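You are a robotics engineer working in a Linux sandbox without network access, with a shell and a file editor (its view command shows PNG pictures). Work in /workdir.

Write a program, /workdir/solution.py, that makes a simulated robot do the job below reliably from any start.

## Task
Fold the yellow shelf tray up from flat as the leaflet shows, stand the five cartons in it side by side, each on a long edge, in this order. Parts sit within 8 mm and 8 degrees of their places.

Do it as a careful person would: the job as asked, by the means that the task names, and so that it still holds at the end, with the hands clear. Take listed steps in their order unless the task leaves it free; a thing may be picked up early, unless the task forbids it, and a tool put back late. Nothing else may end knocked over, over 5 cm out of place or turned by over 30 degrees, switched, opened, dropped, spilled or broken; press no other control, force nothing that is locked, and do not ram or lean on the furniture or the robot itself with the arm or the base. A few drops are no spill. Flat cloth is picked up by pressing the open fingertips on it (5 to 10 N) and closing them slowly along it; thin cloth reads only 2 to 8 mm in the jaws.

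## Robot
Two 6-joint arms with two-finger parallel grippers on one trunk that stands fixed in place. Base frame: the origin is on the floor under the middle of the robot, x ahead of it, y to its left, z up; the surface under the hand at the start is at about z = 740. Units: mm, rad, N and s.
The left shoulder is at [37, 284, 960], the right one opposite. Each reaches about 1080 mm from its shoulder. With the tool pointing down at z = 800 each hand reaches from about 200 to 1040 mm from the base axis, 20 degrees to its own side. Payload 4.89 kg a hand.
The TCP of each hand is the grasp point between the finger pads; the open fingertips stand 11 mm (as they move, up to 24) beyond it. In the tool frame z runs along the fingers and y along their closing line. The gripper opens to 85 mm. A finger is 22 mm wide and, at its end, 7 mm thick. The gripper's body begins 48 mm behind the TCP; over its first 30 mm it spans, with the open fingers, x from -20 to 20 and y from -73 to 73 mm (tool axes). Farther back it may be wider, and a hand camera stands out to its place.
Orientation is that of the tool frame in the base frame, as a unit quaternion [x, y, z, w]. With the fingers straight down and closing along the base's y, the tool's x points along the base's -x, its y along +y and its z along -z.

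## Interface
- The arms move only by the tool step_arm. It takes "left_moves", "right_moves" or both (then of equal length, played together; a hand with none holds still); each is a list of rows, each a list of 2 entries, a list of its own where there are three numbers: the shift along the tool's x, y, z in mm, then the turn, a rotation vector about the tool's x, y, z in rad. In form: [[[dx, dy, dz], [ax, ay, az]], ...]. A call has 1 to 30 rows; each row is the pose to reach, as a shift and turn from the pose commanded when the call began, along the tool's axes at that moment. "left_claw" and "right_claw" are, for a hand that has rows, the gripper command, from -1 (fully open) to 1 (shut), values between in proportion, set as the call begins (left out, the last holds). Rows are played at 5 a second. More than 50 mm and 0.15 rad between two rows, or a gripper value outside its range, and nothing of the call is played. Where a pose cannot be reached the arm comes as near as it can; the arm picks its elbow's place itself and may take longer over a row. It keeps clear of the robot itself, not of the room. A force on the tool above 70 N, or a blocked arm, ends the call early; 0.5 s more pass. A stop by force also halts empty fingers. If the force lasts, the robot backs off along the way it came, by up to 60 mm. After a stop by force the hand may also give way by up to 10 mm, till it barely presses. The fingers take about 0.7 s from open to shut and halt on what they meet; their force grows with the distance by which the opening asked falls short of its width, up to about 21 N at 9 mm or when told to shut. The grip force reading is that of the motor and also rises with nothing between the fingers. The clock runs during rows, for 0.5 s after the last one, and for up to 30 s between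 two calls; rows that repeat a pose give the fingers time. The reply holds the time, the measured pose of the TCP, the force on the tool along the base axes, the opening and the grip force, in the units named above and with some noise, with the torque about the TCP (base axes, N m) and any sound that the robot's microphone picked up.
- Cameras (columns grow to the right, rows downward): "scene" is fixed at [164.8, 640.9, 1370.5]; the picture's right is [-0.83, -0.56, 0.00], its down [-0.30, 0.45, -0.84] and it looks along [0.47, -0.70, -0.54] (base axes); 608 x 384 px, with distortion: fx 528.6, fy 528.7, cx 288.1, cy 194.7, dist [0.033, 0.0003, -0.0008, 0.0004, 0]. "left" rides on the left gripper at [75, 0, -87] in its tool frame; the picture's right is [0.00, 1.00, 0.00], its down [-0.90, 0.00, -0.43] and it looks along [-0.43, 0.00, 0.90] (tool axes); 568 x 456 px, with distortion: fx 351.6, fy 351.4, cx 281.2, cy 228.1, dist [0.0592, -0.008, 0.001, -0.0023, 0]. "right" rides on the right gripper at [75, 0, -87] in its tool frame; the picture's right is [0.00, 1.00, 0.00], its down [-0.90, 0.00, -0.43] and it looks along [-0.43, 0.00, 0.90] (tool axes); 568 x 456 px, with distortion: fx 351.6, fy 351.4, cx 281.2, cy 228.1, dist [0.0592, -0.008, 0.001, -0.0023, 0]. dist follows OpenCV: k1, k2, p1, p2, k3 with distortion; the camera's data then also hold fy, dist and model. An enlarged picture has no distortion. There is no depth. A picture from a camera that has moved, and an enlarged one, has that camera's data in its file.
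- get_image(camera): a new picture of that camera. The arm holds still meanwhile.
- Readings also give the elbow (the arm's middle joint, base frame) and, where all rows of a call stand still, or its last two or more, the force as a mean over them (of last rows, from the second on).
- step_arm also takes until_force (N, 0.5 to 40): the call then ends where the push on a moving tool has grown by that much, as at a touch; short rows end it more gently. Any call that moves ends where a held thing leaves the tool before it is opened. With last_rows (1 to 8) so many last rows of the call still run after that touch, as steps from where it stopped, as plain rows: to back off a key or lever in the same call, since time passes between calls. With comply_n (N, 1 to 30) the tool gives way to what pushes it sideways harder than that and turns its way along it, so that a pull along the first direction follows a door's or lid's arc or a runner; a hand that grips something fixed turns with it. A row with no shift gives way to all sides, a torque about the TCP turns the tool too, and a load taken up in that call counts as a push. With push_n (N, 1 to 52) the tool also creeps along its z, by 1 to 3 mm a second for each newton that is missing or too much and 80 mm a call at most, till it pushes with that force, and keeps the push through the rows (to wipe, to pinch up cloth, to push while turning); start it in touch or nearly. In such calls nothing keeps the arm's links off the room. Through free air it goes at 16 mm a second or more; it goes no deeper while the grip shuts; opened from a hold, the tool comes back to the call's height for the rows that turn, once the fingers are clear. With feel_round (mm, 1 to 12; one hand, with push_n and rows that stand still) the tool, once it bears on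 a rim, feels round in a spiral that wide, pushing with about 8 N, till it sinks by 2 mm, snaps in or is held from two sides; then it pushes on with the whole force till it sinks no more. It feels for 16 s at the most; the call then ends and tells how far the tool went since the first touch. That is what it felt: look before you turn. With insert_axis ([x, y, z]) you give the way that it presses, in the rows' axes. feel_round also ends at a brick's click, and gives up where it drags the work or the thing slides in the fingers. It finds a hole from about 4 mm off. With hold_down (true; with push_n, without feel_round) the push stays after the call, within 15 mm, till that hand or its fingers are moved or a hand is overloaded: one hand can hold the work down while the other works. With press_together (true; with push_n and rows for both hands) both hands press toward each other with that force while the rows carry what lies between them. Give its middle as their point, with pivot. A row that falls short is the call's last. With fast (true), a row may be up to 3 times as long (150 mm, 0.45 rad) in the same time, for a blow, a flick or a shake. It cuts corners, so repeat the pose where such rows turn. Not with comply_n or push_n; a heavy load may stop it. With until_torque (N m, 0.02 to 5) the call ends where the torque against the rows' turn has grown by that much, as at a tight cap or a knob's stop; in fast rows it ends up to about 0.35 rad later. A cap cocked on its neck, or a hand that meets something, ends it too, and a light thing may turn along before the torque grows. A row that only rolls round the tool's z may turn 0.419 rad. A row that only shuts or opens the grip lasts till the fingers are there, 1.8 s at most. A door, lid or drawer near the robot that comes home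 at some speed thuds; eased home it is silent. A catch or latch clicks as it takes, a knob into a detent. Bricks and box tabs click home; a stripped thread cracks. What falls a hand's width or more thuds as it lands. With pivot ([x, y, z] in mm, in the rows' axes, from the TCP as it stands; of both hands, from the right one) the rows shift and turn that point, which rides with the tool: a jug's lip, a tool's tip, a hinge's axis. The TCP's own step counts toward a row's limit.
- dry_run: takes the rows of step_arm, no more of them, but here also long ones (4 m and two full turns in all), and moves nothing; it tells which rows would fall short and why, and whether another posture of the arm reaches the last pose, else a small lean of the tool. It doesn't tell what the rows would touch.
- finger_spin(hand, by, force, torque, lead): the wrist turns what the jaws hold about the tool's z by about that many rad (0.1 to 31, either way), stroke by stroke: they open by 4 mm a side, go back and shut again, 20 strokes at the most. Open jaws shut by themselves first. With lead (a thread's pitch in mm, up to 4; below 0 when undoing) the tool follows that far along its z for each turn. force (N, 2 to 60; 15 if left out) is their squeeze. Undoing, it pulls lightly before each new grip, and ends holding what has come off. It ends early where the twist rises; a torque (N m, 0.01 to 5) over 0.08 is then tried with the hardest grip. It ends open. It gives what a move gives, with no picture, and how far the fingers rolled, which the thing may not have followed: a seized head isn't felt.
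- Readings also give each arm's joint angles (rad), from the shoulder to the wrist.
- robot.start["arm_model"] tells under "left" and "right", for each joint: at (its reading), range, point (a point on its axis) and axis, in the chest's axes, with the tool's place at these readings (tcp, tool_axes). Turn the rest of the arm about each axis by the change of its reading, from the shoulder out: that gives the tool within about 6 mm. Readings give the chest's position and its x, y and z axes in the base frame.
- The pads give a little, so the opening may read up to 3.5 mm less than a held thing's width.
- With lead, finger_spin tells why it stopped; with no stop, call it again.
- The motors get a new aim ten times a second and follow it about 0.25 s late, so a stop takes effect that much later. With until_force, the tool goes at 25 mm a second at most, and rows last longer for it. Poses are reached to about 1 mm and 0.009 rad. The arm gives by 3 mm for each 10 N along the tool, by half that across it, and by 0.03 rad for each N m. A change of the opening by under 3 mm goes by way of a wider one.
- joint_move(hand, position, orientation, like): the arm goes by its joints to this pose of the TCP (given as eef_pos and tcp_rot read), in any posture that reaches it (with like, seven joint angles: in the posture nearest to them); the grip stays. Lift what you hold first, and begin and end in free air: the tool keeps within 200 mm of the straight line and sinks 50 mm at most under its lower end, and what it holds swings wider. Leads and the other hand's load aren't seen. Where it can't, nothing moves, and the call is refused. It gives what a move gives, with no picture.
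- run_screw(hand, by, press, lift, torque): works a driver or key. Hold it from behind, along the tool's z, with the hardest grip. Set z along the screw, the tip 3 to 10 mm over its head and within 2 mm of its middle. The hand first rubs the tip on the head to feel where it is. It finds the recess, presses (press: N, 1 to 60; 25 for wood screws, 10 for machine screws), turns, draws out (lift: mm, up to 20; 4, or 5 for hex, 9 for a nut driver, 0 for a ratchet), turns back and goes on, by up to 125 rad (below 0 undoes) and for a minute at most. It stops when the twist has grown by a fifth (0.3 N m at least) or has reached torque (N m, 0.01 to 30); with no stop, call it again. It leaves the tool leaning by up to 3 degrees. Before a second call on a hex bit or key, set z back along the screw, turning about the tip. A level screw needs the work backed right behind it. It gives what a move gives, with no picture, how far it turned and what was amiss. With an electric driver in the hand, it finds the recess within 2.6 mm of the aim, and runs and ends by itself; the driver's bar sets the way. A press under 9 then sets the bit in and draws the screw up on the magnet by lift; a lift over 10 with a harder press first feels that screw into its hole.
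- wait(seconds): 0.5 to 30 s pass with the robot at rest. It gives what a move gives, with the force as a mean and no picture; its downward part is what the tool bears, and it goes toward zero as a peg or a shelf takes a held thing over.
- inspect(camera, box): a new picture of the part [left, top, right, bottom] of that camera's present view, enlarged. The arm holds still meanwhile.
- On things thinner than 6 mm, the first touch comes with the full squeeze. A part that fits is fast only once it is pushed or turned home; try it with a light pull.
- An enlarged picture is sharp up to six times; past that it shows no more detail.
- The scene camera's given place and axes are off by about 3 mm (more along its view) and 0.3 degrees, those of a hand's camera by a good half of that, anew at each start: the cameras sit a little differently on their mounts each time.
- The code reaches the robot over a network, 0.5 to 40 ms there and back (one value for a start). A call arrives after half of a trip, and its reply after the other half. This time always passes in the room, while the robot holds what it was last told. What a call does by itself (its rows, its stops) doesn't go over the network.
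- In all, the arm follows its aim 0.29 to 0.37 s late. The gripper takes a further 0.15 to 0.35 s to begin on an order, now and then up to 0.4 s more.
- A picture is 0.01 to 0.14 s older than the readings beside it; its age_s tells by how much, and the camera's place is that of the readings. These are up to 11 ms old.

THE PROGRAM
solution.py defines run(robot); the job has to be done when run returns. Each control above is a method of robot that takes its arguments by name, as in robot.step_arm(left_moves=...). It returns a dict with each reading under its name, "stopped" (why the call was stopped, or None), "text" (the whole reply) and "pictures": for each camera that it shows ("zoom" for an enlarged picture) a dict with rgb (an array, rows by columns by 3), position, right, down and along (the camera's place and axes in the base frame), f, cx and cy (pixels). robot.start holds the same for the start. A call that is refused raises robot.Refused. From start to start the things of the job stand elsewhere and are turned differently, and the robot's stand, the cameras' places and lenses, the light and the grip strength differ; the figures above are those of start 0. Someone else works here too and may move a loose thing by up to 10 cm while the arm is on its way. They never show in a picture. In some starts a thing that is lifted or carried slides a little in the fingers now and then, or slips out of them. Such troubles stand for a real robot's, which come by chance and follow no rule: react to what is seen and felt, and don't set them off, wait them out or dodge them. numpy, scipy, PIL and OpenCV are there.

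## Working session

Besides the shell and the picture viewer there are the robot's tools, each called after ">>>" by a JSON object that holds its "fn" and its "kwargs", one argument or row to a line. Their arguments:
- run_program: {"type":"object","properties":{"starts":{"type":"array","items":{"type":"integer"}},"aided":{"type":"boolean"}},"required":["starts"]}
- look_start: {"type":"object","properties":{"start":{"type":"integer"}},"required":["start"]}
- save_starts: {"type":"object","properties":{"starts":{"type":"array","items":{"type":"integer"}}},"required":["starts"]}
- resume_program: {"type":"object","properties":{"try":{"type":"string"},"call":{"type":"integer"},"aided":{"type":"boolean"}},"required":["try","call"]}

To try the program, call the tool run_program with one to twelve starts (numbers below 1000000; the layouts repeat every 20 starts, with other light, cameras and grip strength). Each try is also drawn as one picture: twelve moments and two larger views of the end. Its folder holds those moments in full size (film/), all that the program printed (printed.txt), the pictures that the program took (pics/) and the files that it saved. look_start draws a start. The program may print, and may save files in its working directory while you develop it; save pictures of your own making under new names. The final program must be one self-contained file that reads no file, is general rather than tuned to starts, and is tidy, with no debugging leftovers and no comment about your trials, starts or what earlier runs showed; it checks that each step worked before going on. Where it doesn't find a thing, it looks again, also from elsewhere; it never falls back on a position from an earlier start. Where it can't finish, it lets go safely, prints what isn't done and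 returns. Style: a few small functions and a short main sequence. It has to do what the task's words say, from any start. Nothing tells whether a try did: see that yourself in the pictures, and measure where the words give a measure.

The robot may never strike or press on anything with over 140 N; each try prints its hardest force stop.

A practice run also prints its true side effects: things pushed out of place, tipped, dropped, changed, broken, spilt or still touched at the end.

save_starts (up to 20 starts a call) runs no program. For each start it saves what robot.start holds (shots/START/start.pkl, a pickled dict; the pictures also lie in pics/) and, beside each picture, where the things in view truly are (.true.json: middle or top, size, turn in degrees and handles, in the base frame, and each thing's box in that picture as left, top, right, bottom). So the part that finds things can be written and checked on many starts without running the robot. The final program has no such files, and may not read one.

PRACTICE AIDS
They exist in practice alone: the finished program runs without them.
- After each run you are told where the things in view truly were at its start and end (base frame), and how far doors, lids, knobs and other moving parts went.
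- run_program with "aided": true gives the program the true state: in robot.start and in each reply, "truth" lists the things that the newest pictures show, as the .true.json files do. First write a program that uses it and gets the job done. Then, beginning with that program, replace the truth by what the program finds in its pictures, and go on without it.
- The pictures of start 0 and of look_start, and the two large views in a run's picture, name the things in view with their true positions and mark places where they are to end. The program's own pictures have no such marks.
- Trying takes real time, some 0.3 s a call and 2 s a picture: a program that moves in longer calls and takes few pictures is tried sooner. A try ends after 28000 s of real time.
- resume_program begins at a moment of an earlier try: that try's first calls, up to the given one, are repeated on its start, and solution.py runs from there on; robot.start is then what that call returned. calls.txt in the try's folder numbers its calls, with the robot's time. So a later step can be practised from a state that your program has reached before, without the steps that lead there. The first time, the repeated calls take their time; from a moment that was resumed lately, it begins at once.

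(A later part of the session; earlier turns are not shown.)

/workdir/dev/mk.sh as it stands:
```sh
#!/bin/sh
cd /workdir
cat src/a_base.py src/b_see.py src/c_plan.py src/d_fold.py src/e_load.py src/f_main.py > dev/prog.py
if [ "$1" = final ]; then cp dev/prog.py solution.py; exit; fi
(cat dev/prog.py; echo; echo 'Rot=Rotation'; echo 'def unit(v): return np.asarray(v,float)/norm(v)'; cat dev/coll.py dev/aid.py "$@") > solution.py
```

```bash
cd /workdir; cat src/c_plan.py src/d_fold.py; cat dev/aid.py dev/ld.py
```

```text
# ---------------------------------------------------------------- finding room

def hand_balls(jaws, *stations):
    """Balls (u, v, z, radius) that cover a hand at each of these poses."""
    finger = [(jaws / 2 + 3, finger_reach(jaws) - 10, 12), (jaws / 2 + 12, -18, 18), (43 + jaws / 7, -62, 20)]
    hand = np.array([(0, s * y, h, r) for s in SIGNS for y, h, r in finger]
                    + [(0, 0, -110, 42), (0, 0, -170, 42), (0, 0, -240, 50), (-40, 0, -101, 19), (80, 0, -99, 20)])
    return np.vstack([np.c_[apply(station, hand[:, :3]), hand[:, 3]] for station in stations])


def floor_hold(end, side=None):
    """Where a hand holds the floor: open, away from the long wall of this side, or else shut, near its end."""
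    return tips(56 * end, -28 * side, 0, 90, 85) if side else tips(62 * end, 0, 0, toward(end))


def wall_room(side):
    return np.vstack([hand_balls(0, *[tips(70 * end, 126 * side, 0) for end in SIGNS]),
                      hand_balls(85, *[floor_hold(end, side) for end in SIGNS])])


def ear_room(end):
    return hand_balls(0, floor_hold(-end), *[behind_ear(end, side, a) for side in SIGNS for a in (-70, -5, 45)])


def end_room(end):
    return np.vstack([hand_balls(0, floor_hold(-end), tips(234 * end, 0, 0, toward(-end))),
                      hand_balls(40, tips(135 * end, 0, 47, 90, 40, 35 * end))])


class Bench:
    """What stands round the tray, and the room that it leaves."""

    def __init__(self):
        self.leaflet, self.cartons = None, []
        self.front = None  # the table is known to reach this near

    def look(self, arms, tray):
        self.cartons = sum(find_cartons(arms, tray).values(), [])
        if len(self.cartons) < 5:
            raise Trouble("not all cartons were found")

    def clearance(self, balls, places):
        """For each place (x, y, yaw) of the tray, how far its balls stay from cartons, combs and leaflet."""
        u, v, z, radius = balls.T
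        x0, y0, yaw = np.atleast_2d(places).T[:, :, None]
        x, y = x0 + cos(yaw) * u - sin(yaw) * v, y0 + sin(yaw) * u + cos(yaw) * v
        gap = (self.leaflet[0] + self.leaflet[1] * y - x + 0.3 * z) / 1.08
        for carton in self.cartons:
            along, across = (np.abs((x - carton[0, 3]) * carton[0, i] + (y - carton[1, 3]) * carton[1, i]) for i in (0, 1))
            for length, width, top in ((LONG / 2, THICK / 2, COMB_TOP), (75, 28, 30)):
                beyond = [np.maximum(d, 0) ** 2 for d in (along - length, across - width, z - top)]
                gap = np.minimum(gap, np.sqrt(beyond[0] + beyond[1] + beyond[2]))
        return (gap - radius).min(axis=1)

    def best_place(self, tray, balls):
        """The place to work in: roomy, square to the robot, on the table and with a free way to it."""
        here, outline = tray.place, tray.outline()
        places = np.array([(here[0] + dx, here[1] + dy, 90 + yaw) for dx in range(-120, 121, 10)
                           for dy in range(-160, 161, 10) for yaw in range(-36, 37, 6)])
        u, v, _, margin = np.vstack([outline, balls[balls[:, 2] < 15]]).T  # fingertips need the table too
        front = (places[:, :1] + cos(places[:, 2:]) * u - sin(places[:, 2:]) * v - margin).min(axis=1)
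        places = places[(front >= self.front) & (np.abs(skew(places)) < 36)]
        room = np.minimum(self.clearance(balls, places), self.clearance(outline, places) + 10)
        merit = (np.minimum(room, 40) - 0.04 * norm(places[:, :2] - here[:2], axis=1)
                 - 0.2 * np.abs(places[:, 2] - 90) - 0.5 * np.maximum(stretch(places) - 810, 0))
        lifted = outline + [0, 0, LIFT - 12, 0]
        needed = min(8, self.clearance(lifted, here)[0] - 1)
        for place in places[np.argsort(-merit)]:
            if self.clearance(lifted, np.linspace(here, place, 15)).min() >= needed:
                return place
        raise Trouble("there is no free place for the tray")


def stretch(place):
    """How far a place is from the farther shoulder."""
    return np.hypot(place[..., 0] - 60, np.abs(place[..., 1]) + 420)


def skew(place):
    """How far the tray is turned from square to the line of sight."""
    return place[..., 2] - 90 - np.degrees(np.arctan2(place[..., 1], place[..., 0]))


def carry_tray(arms, tray, place):
    """Move the tray by a long wall that stands."""
    side = 1 if tray.walls[1] > 70 else -1
    end = 1 if tray.place[1] > 0 else -1
    grip = tips(0, 56 * side, 10, toward(end))
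    arms.park(-end)
    take_station(arms, tray, end, grip, jaws=40)
    arms.grip(end, 0.5, 6, "tray")
    way = [on_table(*step) @ shift(z=LIFT) @ grip for step in np.linspace(tray.place, place, 5)]
    tray.place = place
    arms.move(end, way, step=20)
    arms.move(end, [tray.pose @ grip], step=4, until_force=4)
    arms.stay(end, jaws=40)


def make_room(arms, tray, bench, balls):
    """Move the tray if the hands would come too near anything at their next work."""
    room = bench.clearance(balls, tray.place)[0]
    awkward = abs(skew(tray.place)) > 39 or stretch(tray.place) > 850
    if (room < 15 or awkward) and max(tray.walls.values()) > 70:
        place = bench.best_place(tray, balls)
        if bench.clearance(balls, place)[0] > room + 4 or awkward:
            carry_tray(arms, tray, place)
            find_tray(arms, tray)
    if bench.clearance(balls, tray.place)[0] < 3:
        raise Trouble("the hands have no room beside the tray")


# ---------------------------------------------------------------- folding

def take_station(arms, tray, end, station, jaws):
    """Bring a hand down to a pose in the tray's frame, once it sees that the tray is still there."""
    goal = tray.pose @ station
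    arms.travel(end, shift(z=70) @ goal, jaws)
    check_tray(arms.view(end), tray)
    arms.move(end, [goal], step=20)


def touch_down(arms, end):
    missed = arms.nudge(end, (0, 0, -14), step=2.5, until_force=2.5)
    if missed or arms.aim[end][2, 3] - finger_reach(arms.opening(end)) > TABLE + 6:
        raise Trouble(f"the {HAND[end]} hand did not feel the table where it should")


def hold_floor(arms, tray, end, side=None):
    """Press the tray's floor to the table, and keep pressing. Half open fingers would buckle."""
    jaws = 85 if side else 0
    take_station(arms, tray, end, shift(z=8) @ floor_hold(end, side), jaws)
    touch_down(arms, end)
    arms.stay(end, 5, push_n=35, hold_down=True)


def lift_edge(arms, end, outward, force, first, last):
    """Press the shut fingers on a panel's edge and follow an arc, slowly at first, so that friction raises it."""
    push = dict(push_n=force, insert_axis=(-outward @ arms.aim[end][:3, :3]).round(3).tolist())
    arms.stay(end, 6, **push)
    angles = first + (last - first) * np.linspace(0, 1, 18) ** 1.6
    arc = [51.5 * (outward * cos(angle + 3) + (0, 0, sin(angle))) for angle in angles]
    arms.move(end, [shift(*point - arc[0]) @ arms.aim[end] for point in arc[1:]], **push)


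def peel(arms, tray, end, edge, outward, facing, first_lift, second_lift):
    """Raise a flat panel till it stays a little open, then take it up again from lower down."""
    edge, outward = np.array([*edge, 0.0]), np.array([*outward, 0.0])
    take_station(arms, tray, end, tips(*(edge + 19 * outward + (0, 0, 8)), facing), jaws=0)
    touch_down(arms, end)
    ground, outward = arms.aim[end], tray.pose[:3, :3] @ outward
    arms.nudge(end, -8 * outward - (0, 0, 0.8), step=3)
    lift_edge(arms, end, outward, *first_lift)
    arms.call("wait", seconds=3)
    arms.back_off(end, 30 * outward - (0, 0, 8))
    arms.move(end, [shift(*(0, 0, 2) + gap * outward) @ ground for gap in (2, 2, 2, -8)], step=15)
    lift_edge(arms, end, outward, *second_lift)


def crease(arms, end, path, way_back):
    """Bend a panel well past square and hold it there, so that it springs back to square."""
    arms.move(end, path, step=7)
    arms.call("wait", seconds=10)
    arms.move(end, path[::-1][:way_back], step=10)
    arms.nudge(end, (0, 0, 50))


def fold_wall(arms, tray, side, bend):
    end = side if skew(tray.place) <= 0 else -side  # the pairing that keeps the arms apart
    arms.park(end)
    hold_floor(arms, tray, -end, side)
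    tray.loose_walls.add(side)
    at = lambda v, z, u=70: tips(u * end, (v + 11) * side, z)
    if tray.walls[side] < 45:
        peel(arms, tray, end, (25 * end, 106.5 * side), (0, side), 90, (13, 0, 36), (9, 12, 48))
        rise = [at(74, 38, 25), at(65, 38, 25), at(65, 38)]
    else:
        take_station(arms, tray, end, at(96, 24), jaws=0)
        rise = [at(87, 33), at(74, 38), at(65, 38)]
    arms.move(end, [tray.pose @ pose for pose in rise], step=7)
    crease(arms, end, [tray.pose @ at(55 + 39 * cos(a), 39 * sin(a)) for a in np.linspace(76, bend, 7)], 7)
    arms.back_off(-end)
    tray.walls[side] = 90
    tray.ears[1, side] = tray.ears[-1, side] = -21


def behind_ear(end, side, angle):
    """Tool pose on an ear's arc. It leans back so that only the fingertips push: higher up the ear jams."""
    radius, lean = np.interp(angle, (45, 90), (41, 35.5)), np.interp(angle, (-45, -5), (0, 15))
    back = np.degrees(np.arctan2(cos(angle + 20) * side, sin(angle + 20) * end))
    return (shift((105.4 + radius * cos(angle)) * end, (55 - radius * sin(angle)) * side, 9)
            @ turn("z", back) @ turn("y", lean) @ turn("z", -back) @ tips(0, 0, 0))


def square_walls(arms, tray, end):
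    for side in SIGNS:
        arms.travel(end, tray.pose @ tips(75 * end, 84 * side, 28), jaws=0)
        arms.move(end, [tray.pose @ tips(75 * end, 64 * side, 28)], step=2, until_force=3)
        arms.move(end, [tray.pose @ tips(75 * end, 76 * side, z) for z in (28, 70)])
        tray.walls[side] = 90


def fold_ears(arms, tray, end, bends):
    arms.park(end)
    hold_floor(arms, tray, -end)
    for side, bend in bends.items():
        start = 10 if tray.ears[end, side] > 60 else -70
        take_station(arms, tray, end, behind_ear(end, side, start), jaws=0)
        crease(arms, end, [tray.pose @ behind_ear(end, side, a) for a in np.linspace(start, bend, 12)], 6)
        tray.ears[end, side] = 90
    square_walls(arms, tray, end)
    arms.back_off(-end)


def raise_end(arms, tray, end):
    """Swing the whole flap up round its first crease, then bend its top over.

    The finger has to rise with the flap: friction on a level push holds the outer wall down."""
    at = lambda u, z, facing=toward(-end): tips((u + 11) * end, 0, z, facing)
    outer, inner = tray.ends[end]
    out, up = (52 * part(outer) + 55 * part(outer + inner) for part in (cos, sin))
    if out > 80 and up < 25:
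        peel(arms, tray, end, (214.5 * end, 0), (end, 0), toward(-end), (8, 0, 52), (6, 12, 34))
        radius, start, below = 97, 26, 22
    else:
        take_station(arms, tray, end, at(221, 4), jaws=0)
        overhangs = outer + inner < 90
        radius, start, below = (np.hypot(out, up) - 6, np.degrees(np.arctan2(up, out)), 22) if overhangs else (52, outer, 12)
    path = [at(107.7 + radius * cos(a), max(radius * sin(a) - below, 3)) for a in np.linspace(start, 82, 8)]
    path += [at(115, 73), at(104, 72), at(88, 56), at(112, 62), at(110, 62, 90)]
    arms.move(end, [tray.pose @ pose for pose in path], step=6)
    arms.aim[end] = arms.measured(end)


def straddle(tray, end, u, z, jaws, lean=0):
    """Tool pose with the jaws across the end wall and the tip of the outer pad at (u, z)."""
    return tray.pose @ tips((u - jaws / 2 * cos(lean)) * end, 0, z + jaws / 2 * sin(lean), 90, jaws, lean * end)


def roll_inner_wall(arms, tray, end):
    """One finger stands the outer wall up while the other turns the inner wall down."""
    swing = [straddle(tray, end, 113 + 46.5 * cos(a), 62 - 46.5 * sin(a), 40, a) for a in range(0, 36, 7)]
    upright = [straddle(tray, end, 110, 37, 40, a) for a in range(35, -1, -7)]
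    arms.move(end, swing[:1], jaws=40, step=8)
    arms.move(end, swing[1:] + upright + [straddle(tray, end, 110, 24, 40)], step=7)


def lock_end(arms, tray, end):
    """Pinch the double wall shut, then stroke it downward till both tabs click into their slots."""
    for jaws, z in ((30, 22), (21, 14), (13, 12), (6, 12)):
        arms.move(end, [straddle(tray, end, 109.2, z, jaws)] * 2, jaws=jaws if jaws > 6 else 0, step=4)
    if arms.opening(end) < 4.5:
        raise Trouble("the end wall is not between the fingers")
    for _ in range(3):
        if arms.clicks - tray.tabs[-end] < 2:
            arms.stay(end, 2, jaws=14)
            arms.nudge(end, (0, 0, 16), step=8)
            arms.stay(end, 2, jaws=3)
            arms.nudge(end, (0, 0, -16), step=2, until_force=25)
    arms.stay(end, 3, jaws=22)
    arms.back_off(end, (0, 0, 60))


def fold_end(arms, tray, end):
    arms.park(end)
    hold_floor(arms, tray, -end)
    if min(tray.walls.values()) < 84:
        square_walls(arms, tray, end)
    tray.loose_ends.add(end)
    if tray.ends[end][0] < 72:
        raise_end(arms, tray, end)
        roll_inner_wall(arms, tray, end)
    else:
        take_station(arms, tray, end, inv(tray.pose) @ straddle(tray, end, 112, 24, 40), jaws=40)
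    lock_end(arms, tray, end)
    tray.ends[end] = [90, 180]
    arms.back_off(-end)


# ================= development wrapper (not part of the final program)
import pickle, sys, copy
np.set_printoptions(suppress=True, precision=1)
LOG=[]; TR={}; STATE={}; OUT=open('dev.txt','w',buffering=1)
_print=print
def print(*a,file=None):
    _print(*a,file=OUT)
    if file is None: _print(*a)
_view=Arms.view
def _v(self,end):
    v=_view(self,end); v.truth=self.reply.get('truth'); p=dict(self.reply['pictures'][HAND[end]]); p['rgb']=cv2.imencode('.png',p['rgb'])[1]
    f=sys._getframe(1); label=f.f_code.co_name; g=f; tray=None
    while g and tray is None: tray=g.f_locals.get('tray'); g=g.f_back
    LOG.append(dict(label=label,up=f.f_back.f_code.co_name,end=end,pic=p,tool=self.measured(end),jaws=self.opening(end),truth=v.truth,tray=copy.deepcopy(tray.__dict__) if tray else None,clock=self.reply['clock']))
    return v
Arms.view=_v
def tparts(T): return {''.join(w[0] for w in t['name'].replace('yellow shelf tray','').split()) or 'b':t for t in T or [] if 'shelf' in t['name']}
def tplace(T):
    P=tparts(T)
    if 'b' not in P: return None
    b=P['b']; yaw=b['yaw']%180
    if 'low' in P and 'row' in P:
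        d=np.subtract(P['low']['centre'],P['row']['centre']); yaw=(yaw+np.clip((np.degrees(np.arctan2(d[1],d[0]))%180)-yaw,-.5,.5))
    return np.array([*b['centre'][:2],yaw])
def tangles(T): return ' '.join(f"{k}={t['now']:.0f}" for k,t in sorted(tparts(T).items()) if abs(t.get('now',0))>3)
def tcartons(T): return [t for t in T or [] if t['name']=='sealed battery carton']
_find_tray=find_tray
def find_tray(arms,tray):
    v=_find_tray(arms,tray); t=tplace(v.truth); STATE['n']=tray.cartons
    print(f"{arms.reply['clock']:.0f} tray",tray.place,'err',tray.place-t if t is not None else '','walls',np.array(list(tray.walls.values())),'ends',np.ravel(list(tray.ends.values())).round(),'ears',[int(x) for x in tray.ears.values()],'clicks',arms.clicks,'|',tangles(v.truth),file=OUT)
    return v
TRACE=open('trace.txt','w',buffering=1)
_move=Arms.move
def _m(self,end,waypoints,jaws=None,step=40,slack=15,**o):
    global WORST
    P=subdivide(self.aim[end],waypoints,step); M=self.robot.start.get('arm_model',ARM_MODEL); q=self.reply[HAND[end]+'_joint angles']; O=self.measured(-end)
    oh=hand_spheres(O[:3,3],O[:3,:3],self.opening(-end)); oa=arm_spheres(M[HAND[-end]],self.reply[HAND[-end]+'_joint angles']); g=a=999
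    for T in P[::-2][::-1]:
        q,_=arm_ik(M[HAND[end]],T[:3,3],T[:3,:3],q); h=hand_spheres(T[:3,3],T[:3,:3],max(self.opening(end),jaws or 0)); m=arm_spheres(M[HAND[end]],q)
        g=min(g,gap(h,oh)); a=min(a,gap(np.vstack([h,m]),oa),gap(m,oh))
    f=sys._getframe(1); names=[]
    while f and len(names)<4: names.append(f.f_code.co_name); f=f.f_back
    if min(g,a)<12: print('CLOSE hand/arm',round(g),round(a),names,file=OUT)
    if g<0: raise RuntimeError('hands would meet')
    try: r=_move(self,end,waypoints,jaws,step,slack,**o)
    except Trouble:
        print('FAILED MOVE',names,self.reply[HAND[end]+'_eef_pos'],self.reply[HAND[end]+'_wrist_force'],self.opening(end),'goal',P[-1][:3,3],[l for l in self.reply['text'].split('\n') if not l.startswith(('left_','right_','chest','clock'))],file=OUT); raise
    TRACE.write(f"{self.reply['clock']:.0f} {HAND[end]} {'/'.join(n for n in names if n not in ('stay','nudge','_m'))} p={np.round(self.measured(end)[:3,3]-[0,0,740],1)} f={self.reply[HAND[end]+'_wrist_force']} w={self.opening(end)} c={self.clicks} g={self.reply[HAND[end]+'_grasp_force']} ow={self.opening(-end)}\n")
    for l in self.reply['text'].split('\n'):
        if not l.startswith(('left_','right_','chest','clock','left joints','right joints','stopped in','stops so','heard: click')): print('NOTE',l[:200],names[:2])
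    if self.reply['stopped'] and 'touch_down' not in names: print('STOP',self.reply['stopped'][:90],names[:2],file=OUT)
    return r
Arms.move=_m
_run=run
def run(robot):
    try: _run(robot)
    finally: pickle.dump(LOG,open('log.pkl','wb'))

_upd=Held.update
def _u(self,view):
    _upd(self,view); d=inv(self.gripped)@self.pose; txt=''; T=view.tool@self.pose
    if view.truth and tcartons(view.truth):
        c=apply(T,[0,0,-TALL/2]); t=min(tcartons(view.truth),key=lambda t:norm(t['centre']-c)); txt=f"true-est {(t['centre']-c)@T[:3,:3]} tilt {t['tilt']} vs {np.degrees(np.arccos(T[2,2])):.1f}"
    print('  held',(GRIP@self.gripped)[:2,3],'slid',d[:3,3],'pitch',round(np.degrees(np.arcsin(d[0,2])),1),round(float(np.sum(self.top_print(view,self.pose,1)*self.prints[1])),2),txt,file=OUT)
Held.update=_u
_sight=sight
def sight(arms,tray,end):
    p=tray.place; h=_sight(arms,tray,end); t=tplace(LOG[-1]['truth'])
    print(f"{arms.reply['clock']:.0f} sight",tray.cartons,'moved',tray.place-p,'err',tray.place-t if t is not None else '',file=OUT)
    return h
import sys,pickle,numpy as np,cv2,time,glob
sys.path.insert(0,'/workdir/dev')
from prog import *
np.set_printoptions(suppress=True,precision=1,linewidth=160)
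def load(run,start='*'):
    p=glob.glob(f'/workdir/runs/{run:03d}_start{start}')[0]
    return pickle.load(open(p+'/log.pkl','rb'))
def rgb(e): return cv2.imdecode(e['pic']['rgb'],1)
def mkview(e):
    p=dict(e['pic']); p['rgb']=rgb(e); return View(p,e['tool'],e['jaws'])
def mktray(e):
    t=Tray(); t.__dict__.update(pickle.loads(pickle.dumps(e['tray']))); return t
def tparts(T): return {''.join(w[0] for w in t['name'].replace('yellow shelf tray','').split()) or 'b':t for t in T or [] if 'shelf' in t['name']}
def tcartons(T): return [t for t in T or [] if t['name']=='sealed battery carton']
def sheet(ims,cols=3,w=500,name='/workdir/dev/o.png'):
    ims=[cv2.resize(np.uint8(np.clip(i,0,255)),(w,int(w*i.shape[0]/i.shape[1])),interpolation=cv2.INTER_AREA) for i in ims]
    ims=[i if i.ndim==3 else np.dstack([i]*3) for i in ims]
    h=max(i.shape[0] for i in ims); ims=[np.pad(i,((0,h-i.shape[0]),(0,0),(0,0))) for i in ims]
    while len(ims)%cols: ims.append(ims[0]*0)
    cv2.imwrite(name,cv2.vconcat([cv2.hconcat(ims[i:i+cols]) for i in range(0,len(ims),cols)])[...,::-1])
```

```bash
cd /workdir; dev/mk.sh; python -c "import ast;ast.parse(open('solution.py').read())"; wc -l solution.py
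```

```text
1168 solution.py
```

>>> {"fn": "run_program", "kwargs": {
  "starts": [52,53,54,55],
  "aided": true
}}

```text
start 52: the program ran to its end; ended at 944 s after 470 calls; force stops 0; side effects: none; picture: runs/045_start52/film.png
truly, at the start (base frame, mm): yellow shelf tray middle [765.0, -43.0, 741.0], turned 39.0 degrees; sealed battery carton middle [718.0, 302.0, 800.0], turned 9.0 degrees; sealed battery carton middle [727.0, 247.0, 800.0], turned 9.0 degrees; sealed battery carton middle [736.0, 192.0, 800.0], turned 9.0 degrees; sealed battery carton middle [742.0, -390.0, 800.0], turned -27.0 degrees; sealed battery carton middle [716.0, -440.0, 800.0], turned -27.0 degrees; carton comb middle [729.0, -415.0, 755.0], turned -117.0 degrees; carton comb middle [727.0, 247.0, 755.0], turned -81.0 degrees; yellow shelf tray back wall middle [714.0, 20.0, 741.0], turned to -0.0 degrees (shut 90.0, open 0.0); yellow shelf tray left back ear middle [615.0, -64.0, 741.0], turned to -0.0 degrees (shut 90.0, open 0.0); yellow shelf tray left front ear middle [716.0, -186.0, 741.0], turned to -0.0 degrees (shut 90.0, open 0.0); yellow shelf tray left inner wall middle [619.0, -164.0, 741.0], turned to 0.0 degrees (shut 90.0, open 0.0); yellow shelf tray left wall top middle [640.0, -146.0, 741.0], turned to 0.0 degrees (shut 90.0, open 0.0); yellow shelf tray right back ear middle [815.0, 101.0, 741.0], turned to 0.0 degrees (shut 90.0, open 0.0); yellow plug middle [676.0, -702.0, 746.0], turned 179.0 degrees; yellow shelf tray left outer wall middle [662.0, -128.0, 741.0], turned to 0.0 degrees (shut 90.0, open 0.0)
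truly, at the end (base frame, mm): sealed battery carton middle [704.0, -91.0, 796.0], turned -126.0 degrees; sealed battery carton middle [722.0, -101.0, 796.0], turned -126.0 degrees; sealed battery carton middle [739.0, -113.0, 796.0], turned -126.0 degrees; sealed battery carton middle [689.0, -76.0, 796.0], turned -126.0 degrees; sealed battery carton middle [670.0, -63.0, 796.0], turned -126.0 degrees; carton comb middle [727.0, 247.0, 755.0], turned -81.0 degrees; carton comb middle [729.0, -415.0, 755.0], turned -117.0 degrees; yellow shelf tray left wall top middle [642.0, -175.0, 793.0], turned to 88.6 degrees (shut 90.0, open 0.0); yellow shelf tray left outer wall middle [641.0, -176.0, 767.0], turned to 89.5 degrees (shut 90.0, open 0.0)
truly, parts that move: yellow shelf tray back wall turns from 90 (shut) to 0 (open) degrees: -0 at the start, -0 to 152.1 on the way, 89.9 at the end; yellow shelf tray left back ear turns from 90 (shut) to 0 (open) degrees: -0 at the start, -37.9 to 156.6 on the way, 89.5 at the end; yellow shelf tray left front ear turns from 90 (shut) to 0 (open) degrees: -0 at the start, -57.8 to 153.9 on the way, 89.5 at the end; yellow shelf tray left inner wall turns from 90 (shut) to 0 (open) degrees: 0 at the start, 0 to 107.7 on the way, 90.6 at the end; yellow shelf tray left wall top turns from 90 (shut) to 0 (open) degrees: 0 at the start, 0 to 102.4 on the way, 88.6 at the end; yellow shelf tray right back ear turns from 90 (shut) to 0 (open) degrees: 0 at the start, -37.9 to 154 on the way, 89.5 at the end; yellow shelf tray left outer wall turns from 90 (shut) to 0 (open) degrees: 0 at the start, -0.1 to 90.6 on the way, 89.5 at the end; yellow shelf tray front wall turns from 90 (shut) to 0 (open) degrees: -0 at the start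, -0 to 157 on the way, 91 at the end
The tray is folded and holds the five cartons.

start 53: the program ran to its end; ended at 946 s after 478 calls; force stops 0; side effects: none; picture: runs/045_start53/film.png
truly, at the start (base frame, mm): yellow shelf tray middle [568.0, -68.0, 741.0], turned 63.0 degrees; sealed battery carton middle [579.0, 384.0, 800.0], turned 23.0 degrees; sealed battery carton middle [601.0, 333.0, 800.0], turned 23.0 degrees; sealed battery carton middle [623.0, 281.0, 800.0], turned 23.0 degrees; sealed battery carton middle [621.0, -357.0, 800.0], turned -32.0 degrees; sealed battery carton middle [591.0, -404.0, 800.0], turned -32.0 degrees; carton comb middle [606.0, -380.0, 755.0], turned -122.0 degrees; yellow shelf tray left front ear middle [580.0, -219.0, 741.0], turned to -0.0 degrees (shut 90.0, open 0.0); yellow shelf tray left wall top middle [495.0, -213.0, 741.0], turned to -0.0 degrees (shut 90.0, open 0.0); yellow shelf tray left inner wall middle [482.0, -237.0, 741.0], turned to -0.0 degrees (shut 90.0, open 0.0); yellow shelf tray left outer wall middle [508.0, -187.0, 741.0], turned to 0.0 degrees (shut 90.0, open 0.0); carton comb middle [601.0, 333.0, 755.0], turned -67.0 degrees; yellow shelf tray front wall middle [641.0, -105.0, 741.0], turned to -0.0 degrees (shut 90.0, open 0.0); yellow shelf tray right inner wall middle [655.0, 101.0, 741.0], turned to -0.0 degrees (shut 90.0, open 0.0); yellow shelf tray left back ear middle [439.0, -147.0, 741.0], turned to 0.0 degrees (shut 90.0, open 0.0); yellow shelf tray right wall top middle [642.0, 77.0, 741.0], turned to -0.0 degrees (shut 90.0, open 0.0)
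truly, at the end (base frame, mm): sealed battery carton middle [621.0, 15.0, 796.0], turned -91.0 degrees; sealed battery carton middle [641.0, 15.0, 796.0], turned -91.0 degrees; sealed battery carton middle [662.0, 15.0, 796.0], turned -91.0 degrees; sealed battery carton middle [600.0, 17.0, 796.0], turned -91.0 degrees; sealed battery carton middle [580.0, 17.0, 796.0], turned -91.0 degrees; carton comb middle [606.0, -380.0, 755.0], turned -122.0 degrees; carton comb middle [601.0, 333.0, 755.0], turned -67.0 degrees; yellow shelf tray right wall top middle [621.0, 120.0, 793.0], turned to 88.0 degrees (shut 90.0, open 0.0); yellow shelf tray right outer wall middle [622.0, 122.0, 767.0], turned to 89.5 degrees (shut 90.0, open 0.0); yellow shelf tray right inner wall middle [621.0, 117.0, 768.0], turned to 91.2 degrees (shut 90.0, open 0.0)
truly, parts that move: yellow shelf tray left front ear turns from 90 (shut) to 0 (open) degrees: -0 at the start, -55.2 to 152.4 on the way, 89.5 at the end; yellow shelf tray left wall top turns from 90 (shut) to 0 (open) degrees: -0 at the start, -0 to 103.4 on the way, 87.4 at the end; yellow shelf tray left inner wall turns from 90 (shut) to 0 (open) degrees: -0 at the start, -0 to 103.2 on the way, 92.7 at the end; yellow shelf tray left outer wall turns from 90 (shut) to 0 (open) degrees: 0 at the start, -0.1 to 90.5 on the way, 89.5 at the end; yellow shelf tray front wall turns from 90 (shut) to 0 (open) degrees: -0 at the start, -0 to 156.3 on the way, 91 at the end; yellow shelf tray right inner wall turns from 90 (shut) to 0 (open) degrees: -0 at the start, -0 to 107.2 on the way, 91.2 at the end; yellow shelf tray left back ear turns from 90 (shut) to 0 (open) degrees: 0 at the start, -36.4 to 155.6 on the way, 89.5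 at the end; yellow shelf tray right wall top turns from 90 (shut) to 0 (open) degrees: -0 at the start, -0 to 103.4 on the way, 88 at the end
The tray is folded and holds the five cartons.

start 54: the program ran to its end; ended at 464 s after 230 calls; force stops 0; side effects: none; picture: runs/045_start54/film.png
truly, at the start (base frame, mm): yellow shelf tray middle [674.0, -12.0, 741.0], turned -133.0 degrees; sealed battery carton middle [611.0, 400.0, 800.0], turned 24.0 degrees; sealed battery carton middle [634.0, 349.0, 800.0], turned 24.0 degrees; sealed battery carton middle [657.0, 297.0, 800.0], turned 24.0 degrees; sealed battery carton middle [642.0, -295.0, 800.0], turned -1.0 degrees; sealed battery carton middle [642.0, -351.0, 800.0], turned -1.0 degrees; carton comb middle [642.0, -323.0, 755.0], turned -91.0 degrees; yellow shelf tray right back ear middle [644.0, -161.0, 741.0], turned to 0.0 degrees (shut 90.0, open 0.0); yellow shelf tray right inner wall middle [545.0, -152.0, 741.0], turned to -0.0 degrees (shut 90.0, open 0.0); yellow shelf tray right wall top middle [564.0, -131.0, 741.0], turned to -0.0 degrees (shut 90.0, open 0.0); yellow shelf tray right outer wall middle [583.0, -110.0, 741.0], turned to 0.0 degrees (shut 90.0, open 0.0); carton comb middle [634.0, 349.0, 755.0], turned -66.0 degrees; yellow shelf tray back wall middle [734.0, -68.0, 741.0], turned to -0.0 degrees (shut 90.0, open 0.0); yellow shelf tray right front ear middle [528.0, -53.0, 741.0], turned to 0.0 degrees (shut 90.0, open 0.0); yellow shelf tray left front ear middle [704.0, 136.0, 741.0], turned to -0.0 degrees (shut 90.0, open 0.0); yellow shelf tray front wall middle [615.0, 43.0, 741.0], turned to -0.0 degrees (shut 90.0, open 0.0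)
truly, at the end (base frame, mm): yellow shelf tray middle [666.0, -13.0, 741.0], turned -103.0 degrees; sealed battery carton middle [611.0, 400.0, 800.0], turned 24.0 degrees; sealed battery carton middle [634.0, 349.0, 800.0], turned 24.0 degrees; sealed battery carton middle [657.0, 297.0, 800.0], turned 24.0 degrees; sealed battery carton middle [642.0, -295.0, 800.0], turned -1.0 degrees; sealed battery carton middle [642.0, -351.0, 800.0], turned -1.0 degrees; carton comb middle [642.0, -323.0, 755.0], turned -91.0 degrees; carton comb middle [634.0, 349.0, 755.0], turned -66.0 degrees; yellow shelf tray right inner wall middle [625.0, -199.0, 741.0], turned to 0.0 degrees (shut 90.0, open 0.0); yellow shelf tray right wall top middle [631.0, -172.0, 741.0], turned to 0.0 degrees (shut 90.0, open 0.0); yellow shelf tray right front ear middle [613.0, -107.0, 766.0], turned to 94.8 degrees (shut 90.0, open 0.0); yellow shelf tray right outer wall middle [637.0, -144.0, 741.0], turned to 0.0 degrees (shut 90.0, open 0.0); yellow shelf tray right back ear middle [715.0, -157.0, 741.0], turned to 0.1 degrees (shut 90.0, open 0.0); yellow shelf tray left inner wall middle [708.0, 172.0, 741.0], turned to 0.0 degrees (shut 90.0, open 0.0); yellow shelf tray left front ear middle [658.0, 95.0, 766.0], turned to 92.3 degrees (shut 90.0, open 0.0); yellow shelf tray left wall top middle [702.0, 145.0, 741.0], turned to 0.0 degrees (shut 90.0, open 0.0)
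truly, parts that move: yellow shelf tray right back ear turns from 90 (shut) to 0 (open) degrees: 0 at the start, 0 to 0.1 on the way, 0.1 at the end; yellow shelf tray right inner wall turns from 90 (shut) to 0 (open) degrees: -0 at the start, -0 to -0 on the way, 0 at the end; yellow shelf tray right wall top turns from 90 (shut) to 0 (open) degrees: -0 at the start, -0 to -0 on the way, 0 at the end; yellow shelf tray right outer wall turns from 90 (shut) to 0 (open) degrees: 0 at the start, 0 to 0.1 on the way, 0 at the end; yellow shelf tray back wall turns from 90 (shut) to 0 (open) degrees: -0 at the start, -0 to 0.2 on the way, 0.1 at the end; yellow shelf tray right front ear turns from 90 (shut) to 0 (open) degrees: 0 at the start, -51.7 to 158.9 on the way, 94.8 at the end; yellow shelf tray left front ear turns from 90 (shut) to 0 (open) degrees: -0 at the start, -51.7 to 155.4 on the way, 92.3 at the end; yellow shelf tray front wall turns from 90 (shut) to 0 (open) degrees: -0 at the start, -0 to 155.3 on the way, 89.1 at the end
Trouble: the tray slipped out of the right hand.
Trouble: the tray is not where it was.
Trouble: the tray is not where it was.
Trouble: the tray is not where it was.
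Trouble: the tray is not where it was.
Trouble: the tray is not where it was.
Trouble: the tray is not where it was.
Not done: the right ears, the first end wall, the second end wall, carton 1, carton 2, carton 3, carton 4, carton 5.

start 55: the program ran to its end; ended at 972 s after 519 calls; force stops 0; side effects: none; picture: runs/045_start55/film.png
truly, at the start (base frame, mm): yellow shelf tray middle [569.0, -9.0, 741.0], turned -68.0 degrees; sealed battery carton middle [575.0, 358.0, 800.0], turned -22.0 degrees; sealed battery carton middle [554.0, 306.0, 800.0], turned -22.0 degrees; sealed battery carton middle [534.0, 253.0, 800.0], turned -22.0 degrees; sealed battery carton middle [603.0, -290.0, 800.0], turned 39.0 degrees; sealed battery carton middle [639.0, -334.0, 800.0], turned 39.0 degrees; carton comb middle [621.0, -312.0, 755.0], turned -51.0 degrees; carton comb middle [554.0, 306.0, 755.0], turned -112.0 degrees; yellow shelf tray right inner wall middle [639.0, -185.0, 741.0], turned to -0.0 degrees (shut 90.0, open 0.0); yellow shelf tray right wall top middle [629.0, -160.0, 741.0], turned to -0.0 degrees (shut 90.0, open 0.0); yellow shelf tray right outer wall middle [618.0, -133.0, 741.0], turned to 0.0 degrees (shut 90.0, open 0.0); yellow shelf tray left back ear middle [595.0, 141.0, 741.0], turned to 0.0 degrees (shut 90.0, open 0.0); yellow shelf tray right back ear middle [690.0, -100.0, 741.0], turned to 0.0 degrees (shut 90.0, open 0.0); yellow shelf tray right front ear middle [543.0, -158.0, 741.0], turned to 0.0 degrees (shut 90.0, open 0.0); yellow shelf tray left inner wall middle [498.0, 168.0, 741.0], turned to -0.0 degrees (shut 90.0, open 0.0); yellow shelf tray left wall top middle [509.0, 142.0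, 741.0], turned to -0.0 degrees (shut 90.0, open 0.0)
truly, at the end (base frame, mm): sealed battery carton middle [539.0, -87.0, 796.0], turned -89.0 degrees; sealed battery carton middle [560.0, -88.0, 796.0], turned -89.0 degrees; sealed battery carton middle [580.0, -86.0, 796.0], turned -89.0 degrees; sealed battery carton middle [519.0, -88.0, 796.0], turned -89.0 degrees; sealed battery carton middle [497.0, -89.0, 796.0], turned -89.0 degrees; yellow shelf tray right wall top middle [540.0, -195.0, 793.0], turned to 88.1 degrees (shut 90.0, open 0.0); carton comb middle [621.0, -312.0, 755.0], turned -51.0 degrees; carton comb middle [554.0, 306.0, 755.0], turned -112.0 degrees; yellow shelf tray right outer wall middle [540.0, -197.0, 767.0], turned to 89.5 degrees (shut 90.0, open 0.0); yellow shelf tray back wall middle [592.0, -88.0, 767.0], turned to 91.1 degrees (shut 90.0, open 0.0); yellow shelf tray front wall middle [483.0, -90.0, 767.0], turned to 90.4 degrees (shut 90.0, open 0.0)
truly, parts that move: yellow shelf tray right inner wall turns from 90 (shut) to 0 (open) degrees: -0 at the start, -0 to 106.1 on the way, 91.1 at the end; yellow shelf tray right wall top turns from 90 (shut) to 0 (open) degrees: -0 at the start, -0 to 102.3 on the way, 88.1 at the end; yellow shelf tray right outer wall turns from 90 (shut) to 0 (open) degrees: 0 at the start, -0.1 to 90.5 on the way, 89.5 at the end; yellow shelf tray left back ear turns from 90 (shut) to 0 (open) degrees: 0 at the start, -58.4 to 153.8 on the way, 89.5 at the end; yellow shelf tray right back ear turns from 90 (shut) to 0 (open) degrees: 0 at the start, -58.4 to 151.5 on the way, 89.5 at the end; yellow shelf tray right front ear turns from 90 (shut) to 0 (open) degrees: 0 at the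 start, -39 to 152.3 on the way, 89.5 at the end; yellow shelf tray left inner wall turns from 90 (shut) to 0 (open) degrees: -0 at the start, -0 to 99.4 on the way, 92 at the end; yellow shelf tray left wall top turns from 90 (shut) to 0 (open) degrees: -0 at the start, -0 to 103.3 on the way, 88.1 at the end
The tray is folded and holds the five cartons.
```

```bash
cd /workdir; cat runs/045_start54/dev.txt; ls runs/045_start54
```

```text
17 tray [674.  -13.3  47. ] err [-0.  -1.3  0. ] walls [0. 0.] ends [0. 0. 0. 0.] ears [0, 0, 0, 0] clicks 0 | 
CLOSE hand/arm 11 51 ['fold_wall', 'raise_wall', 'persist', 'run']
117 tray [676.5 -12.8  46.6] err [-0.5  0.2 -0.2] walls [94.  0.] ends [0. 0. 0. 0.] ears [-30, 0, -27, 0] clicks 0 | fw=92 lfe=-27 rfe=-27
FAILED MOVE ['carry_tray', 'make_room', 'raise_wall', 'persist'] [597.4, -12.9, 819.4] [-0.3, 0.5, -0.2] 0.0 goal [600.5 -12.8 819. ] ["right joints allow a turn about the tool's z of: [4.189, -1.92]"]
Trouble: the tray slipped out of the right hand.
160 tray [663.2 -13.5  77.3] err [ 0.2  0.5 -0.2] walls [85.5  0. ] ends [0. 0. 0. 0.] ears [-30, 0, -27, 0] clicks 0 | fw=85 lfe=-27 rfe=-27
261 tray [665.2 -12.3  77.7] err [ 0.2  0.7 -0. ] walls [93. 90.] ends [0. 0. 0. 0.] ears [94, 90, -27, 0] clicks 0 | fw=92 lfe=92 rfe=-27
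Trouble: the tray is not where it was.
288 tray [665.2 -11.8  77.7] err [ 0.2  1.2 -0. ] walls [92.5 90. ] ends [0. 0. 0. 0.] ears [96, 90, -27, 0] clicks 0 | fw=92 lfe=92 rfe=-27
Trouble: the tray is not where it was.
316 tray [665.2 -11.8  77.8] err [0.2 1.2 0.1] walls [93. 90.] ends [0. 0. 0. 0.] ears [95, 90, -27, 0] clicks 0 | fw=92 lfe=92 rfe=-27
Trouble: the tray is not where it was.
386 tray [667.7 -13.8  77.7] err [ 1.7 -0.8  0.2] walls [88.5 90. ] ends [0. 0. 0. 0.] ears [94, 90, 93, 0] clicks 0 | fw=89 lfe=92 rfe=95
Trouble: the tray is not where it was.
413 tray [666.2 -13.8  77.3] err [ 0.2 -0.8 -0.2] walls [90. 90.] ends [0. 0. 0. 0.] ears [93, 90, 95, 0] clicks 0 | fw=89 lfe=92 rfe=95
Trouble: the tray is not where it was.
441 tray [666.7 -14.3  77.3] err [ 0.7 -1.3 -0.2] walls [89.5 90. ] ends [0. 0. 0. 0.] ears [93, 90, 93, 0] clicks 0 | fw=89 lfe=92 rfe=95
Trouble: the tray is not where it was.
Not done: the right ears, the first end wall, the second end wall, carton 1, carton 2, carton 3, carton 4, carton 5.
calls.txt
dev.txt
film
film.png
log.pkl
pics
printed.txt
solution.py
trace.txt
```

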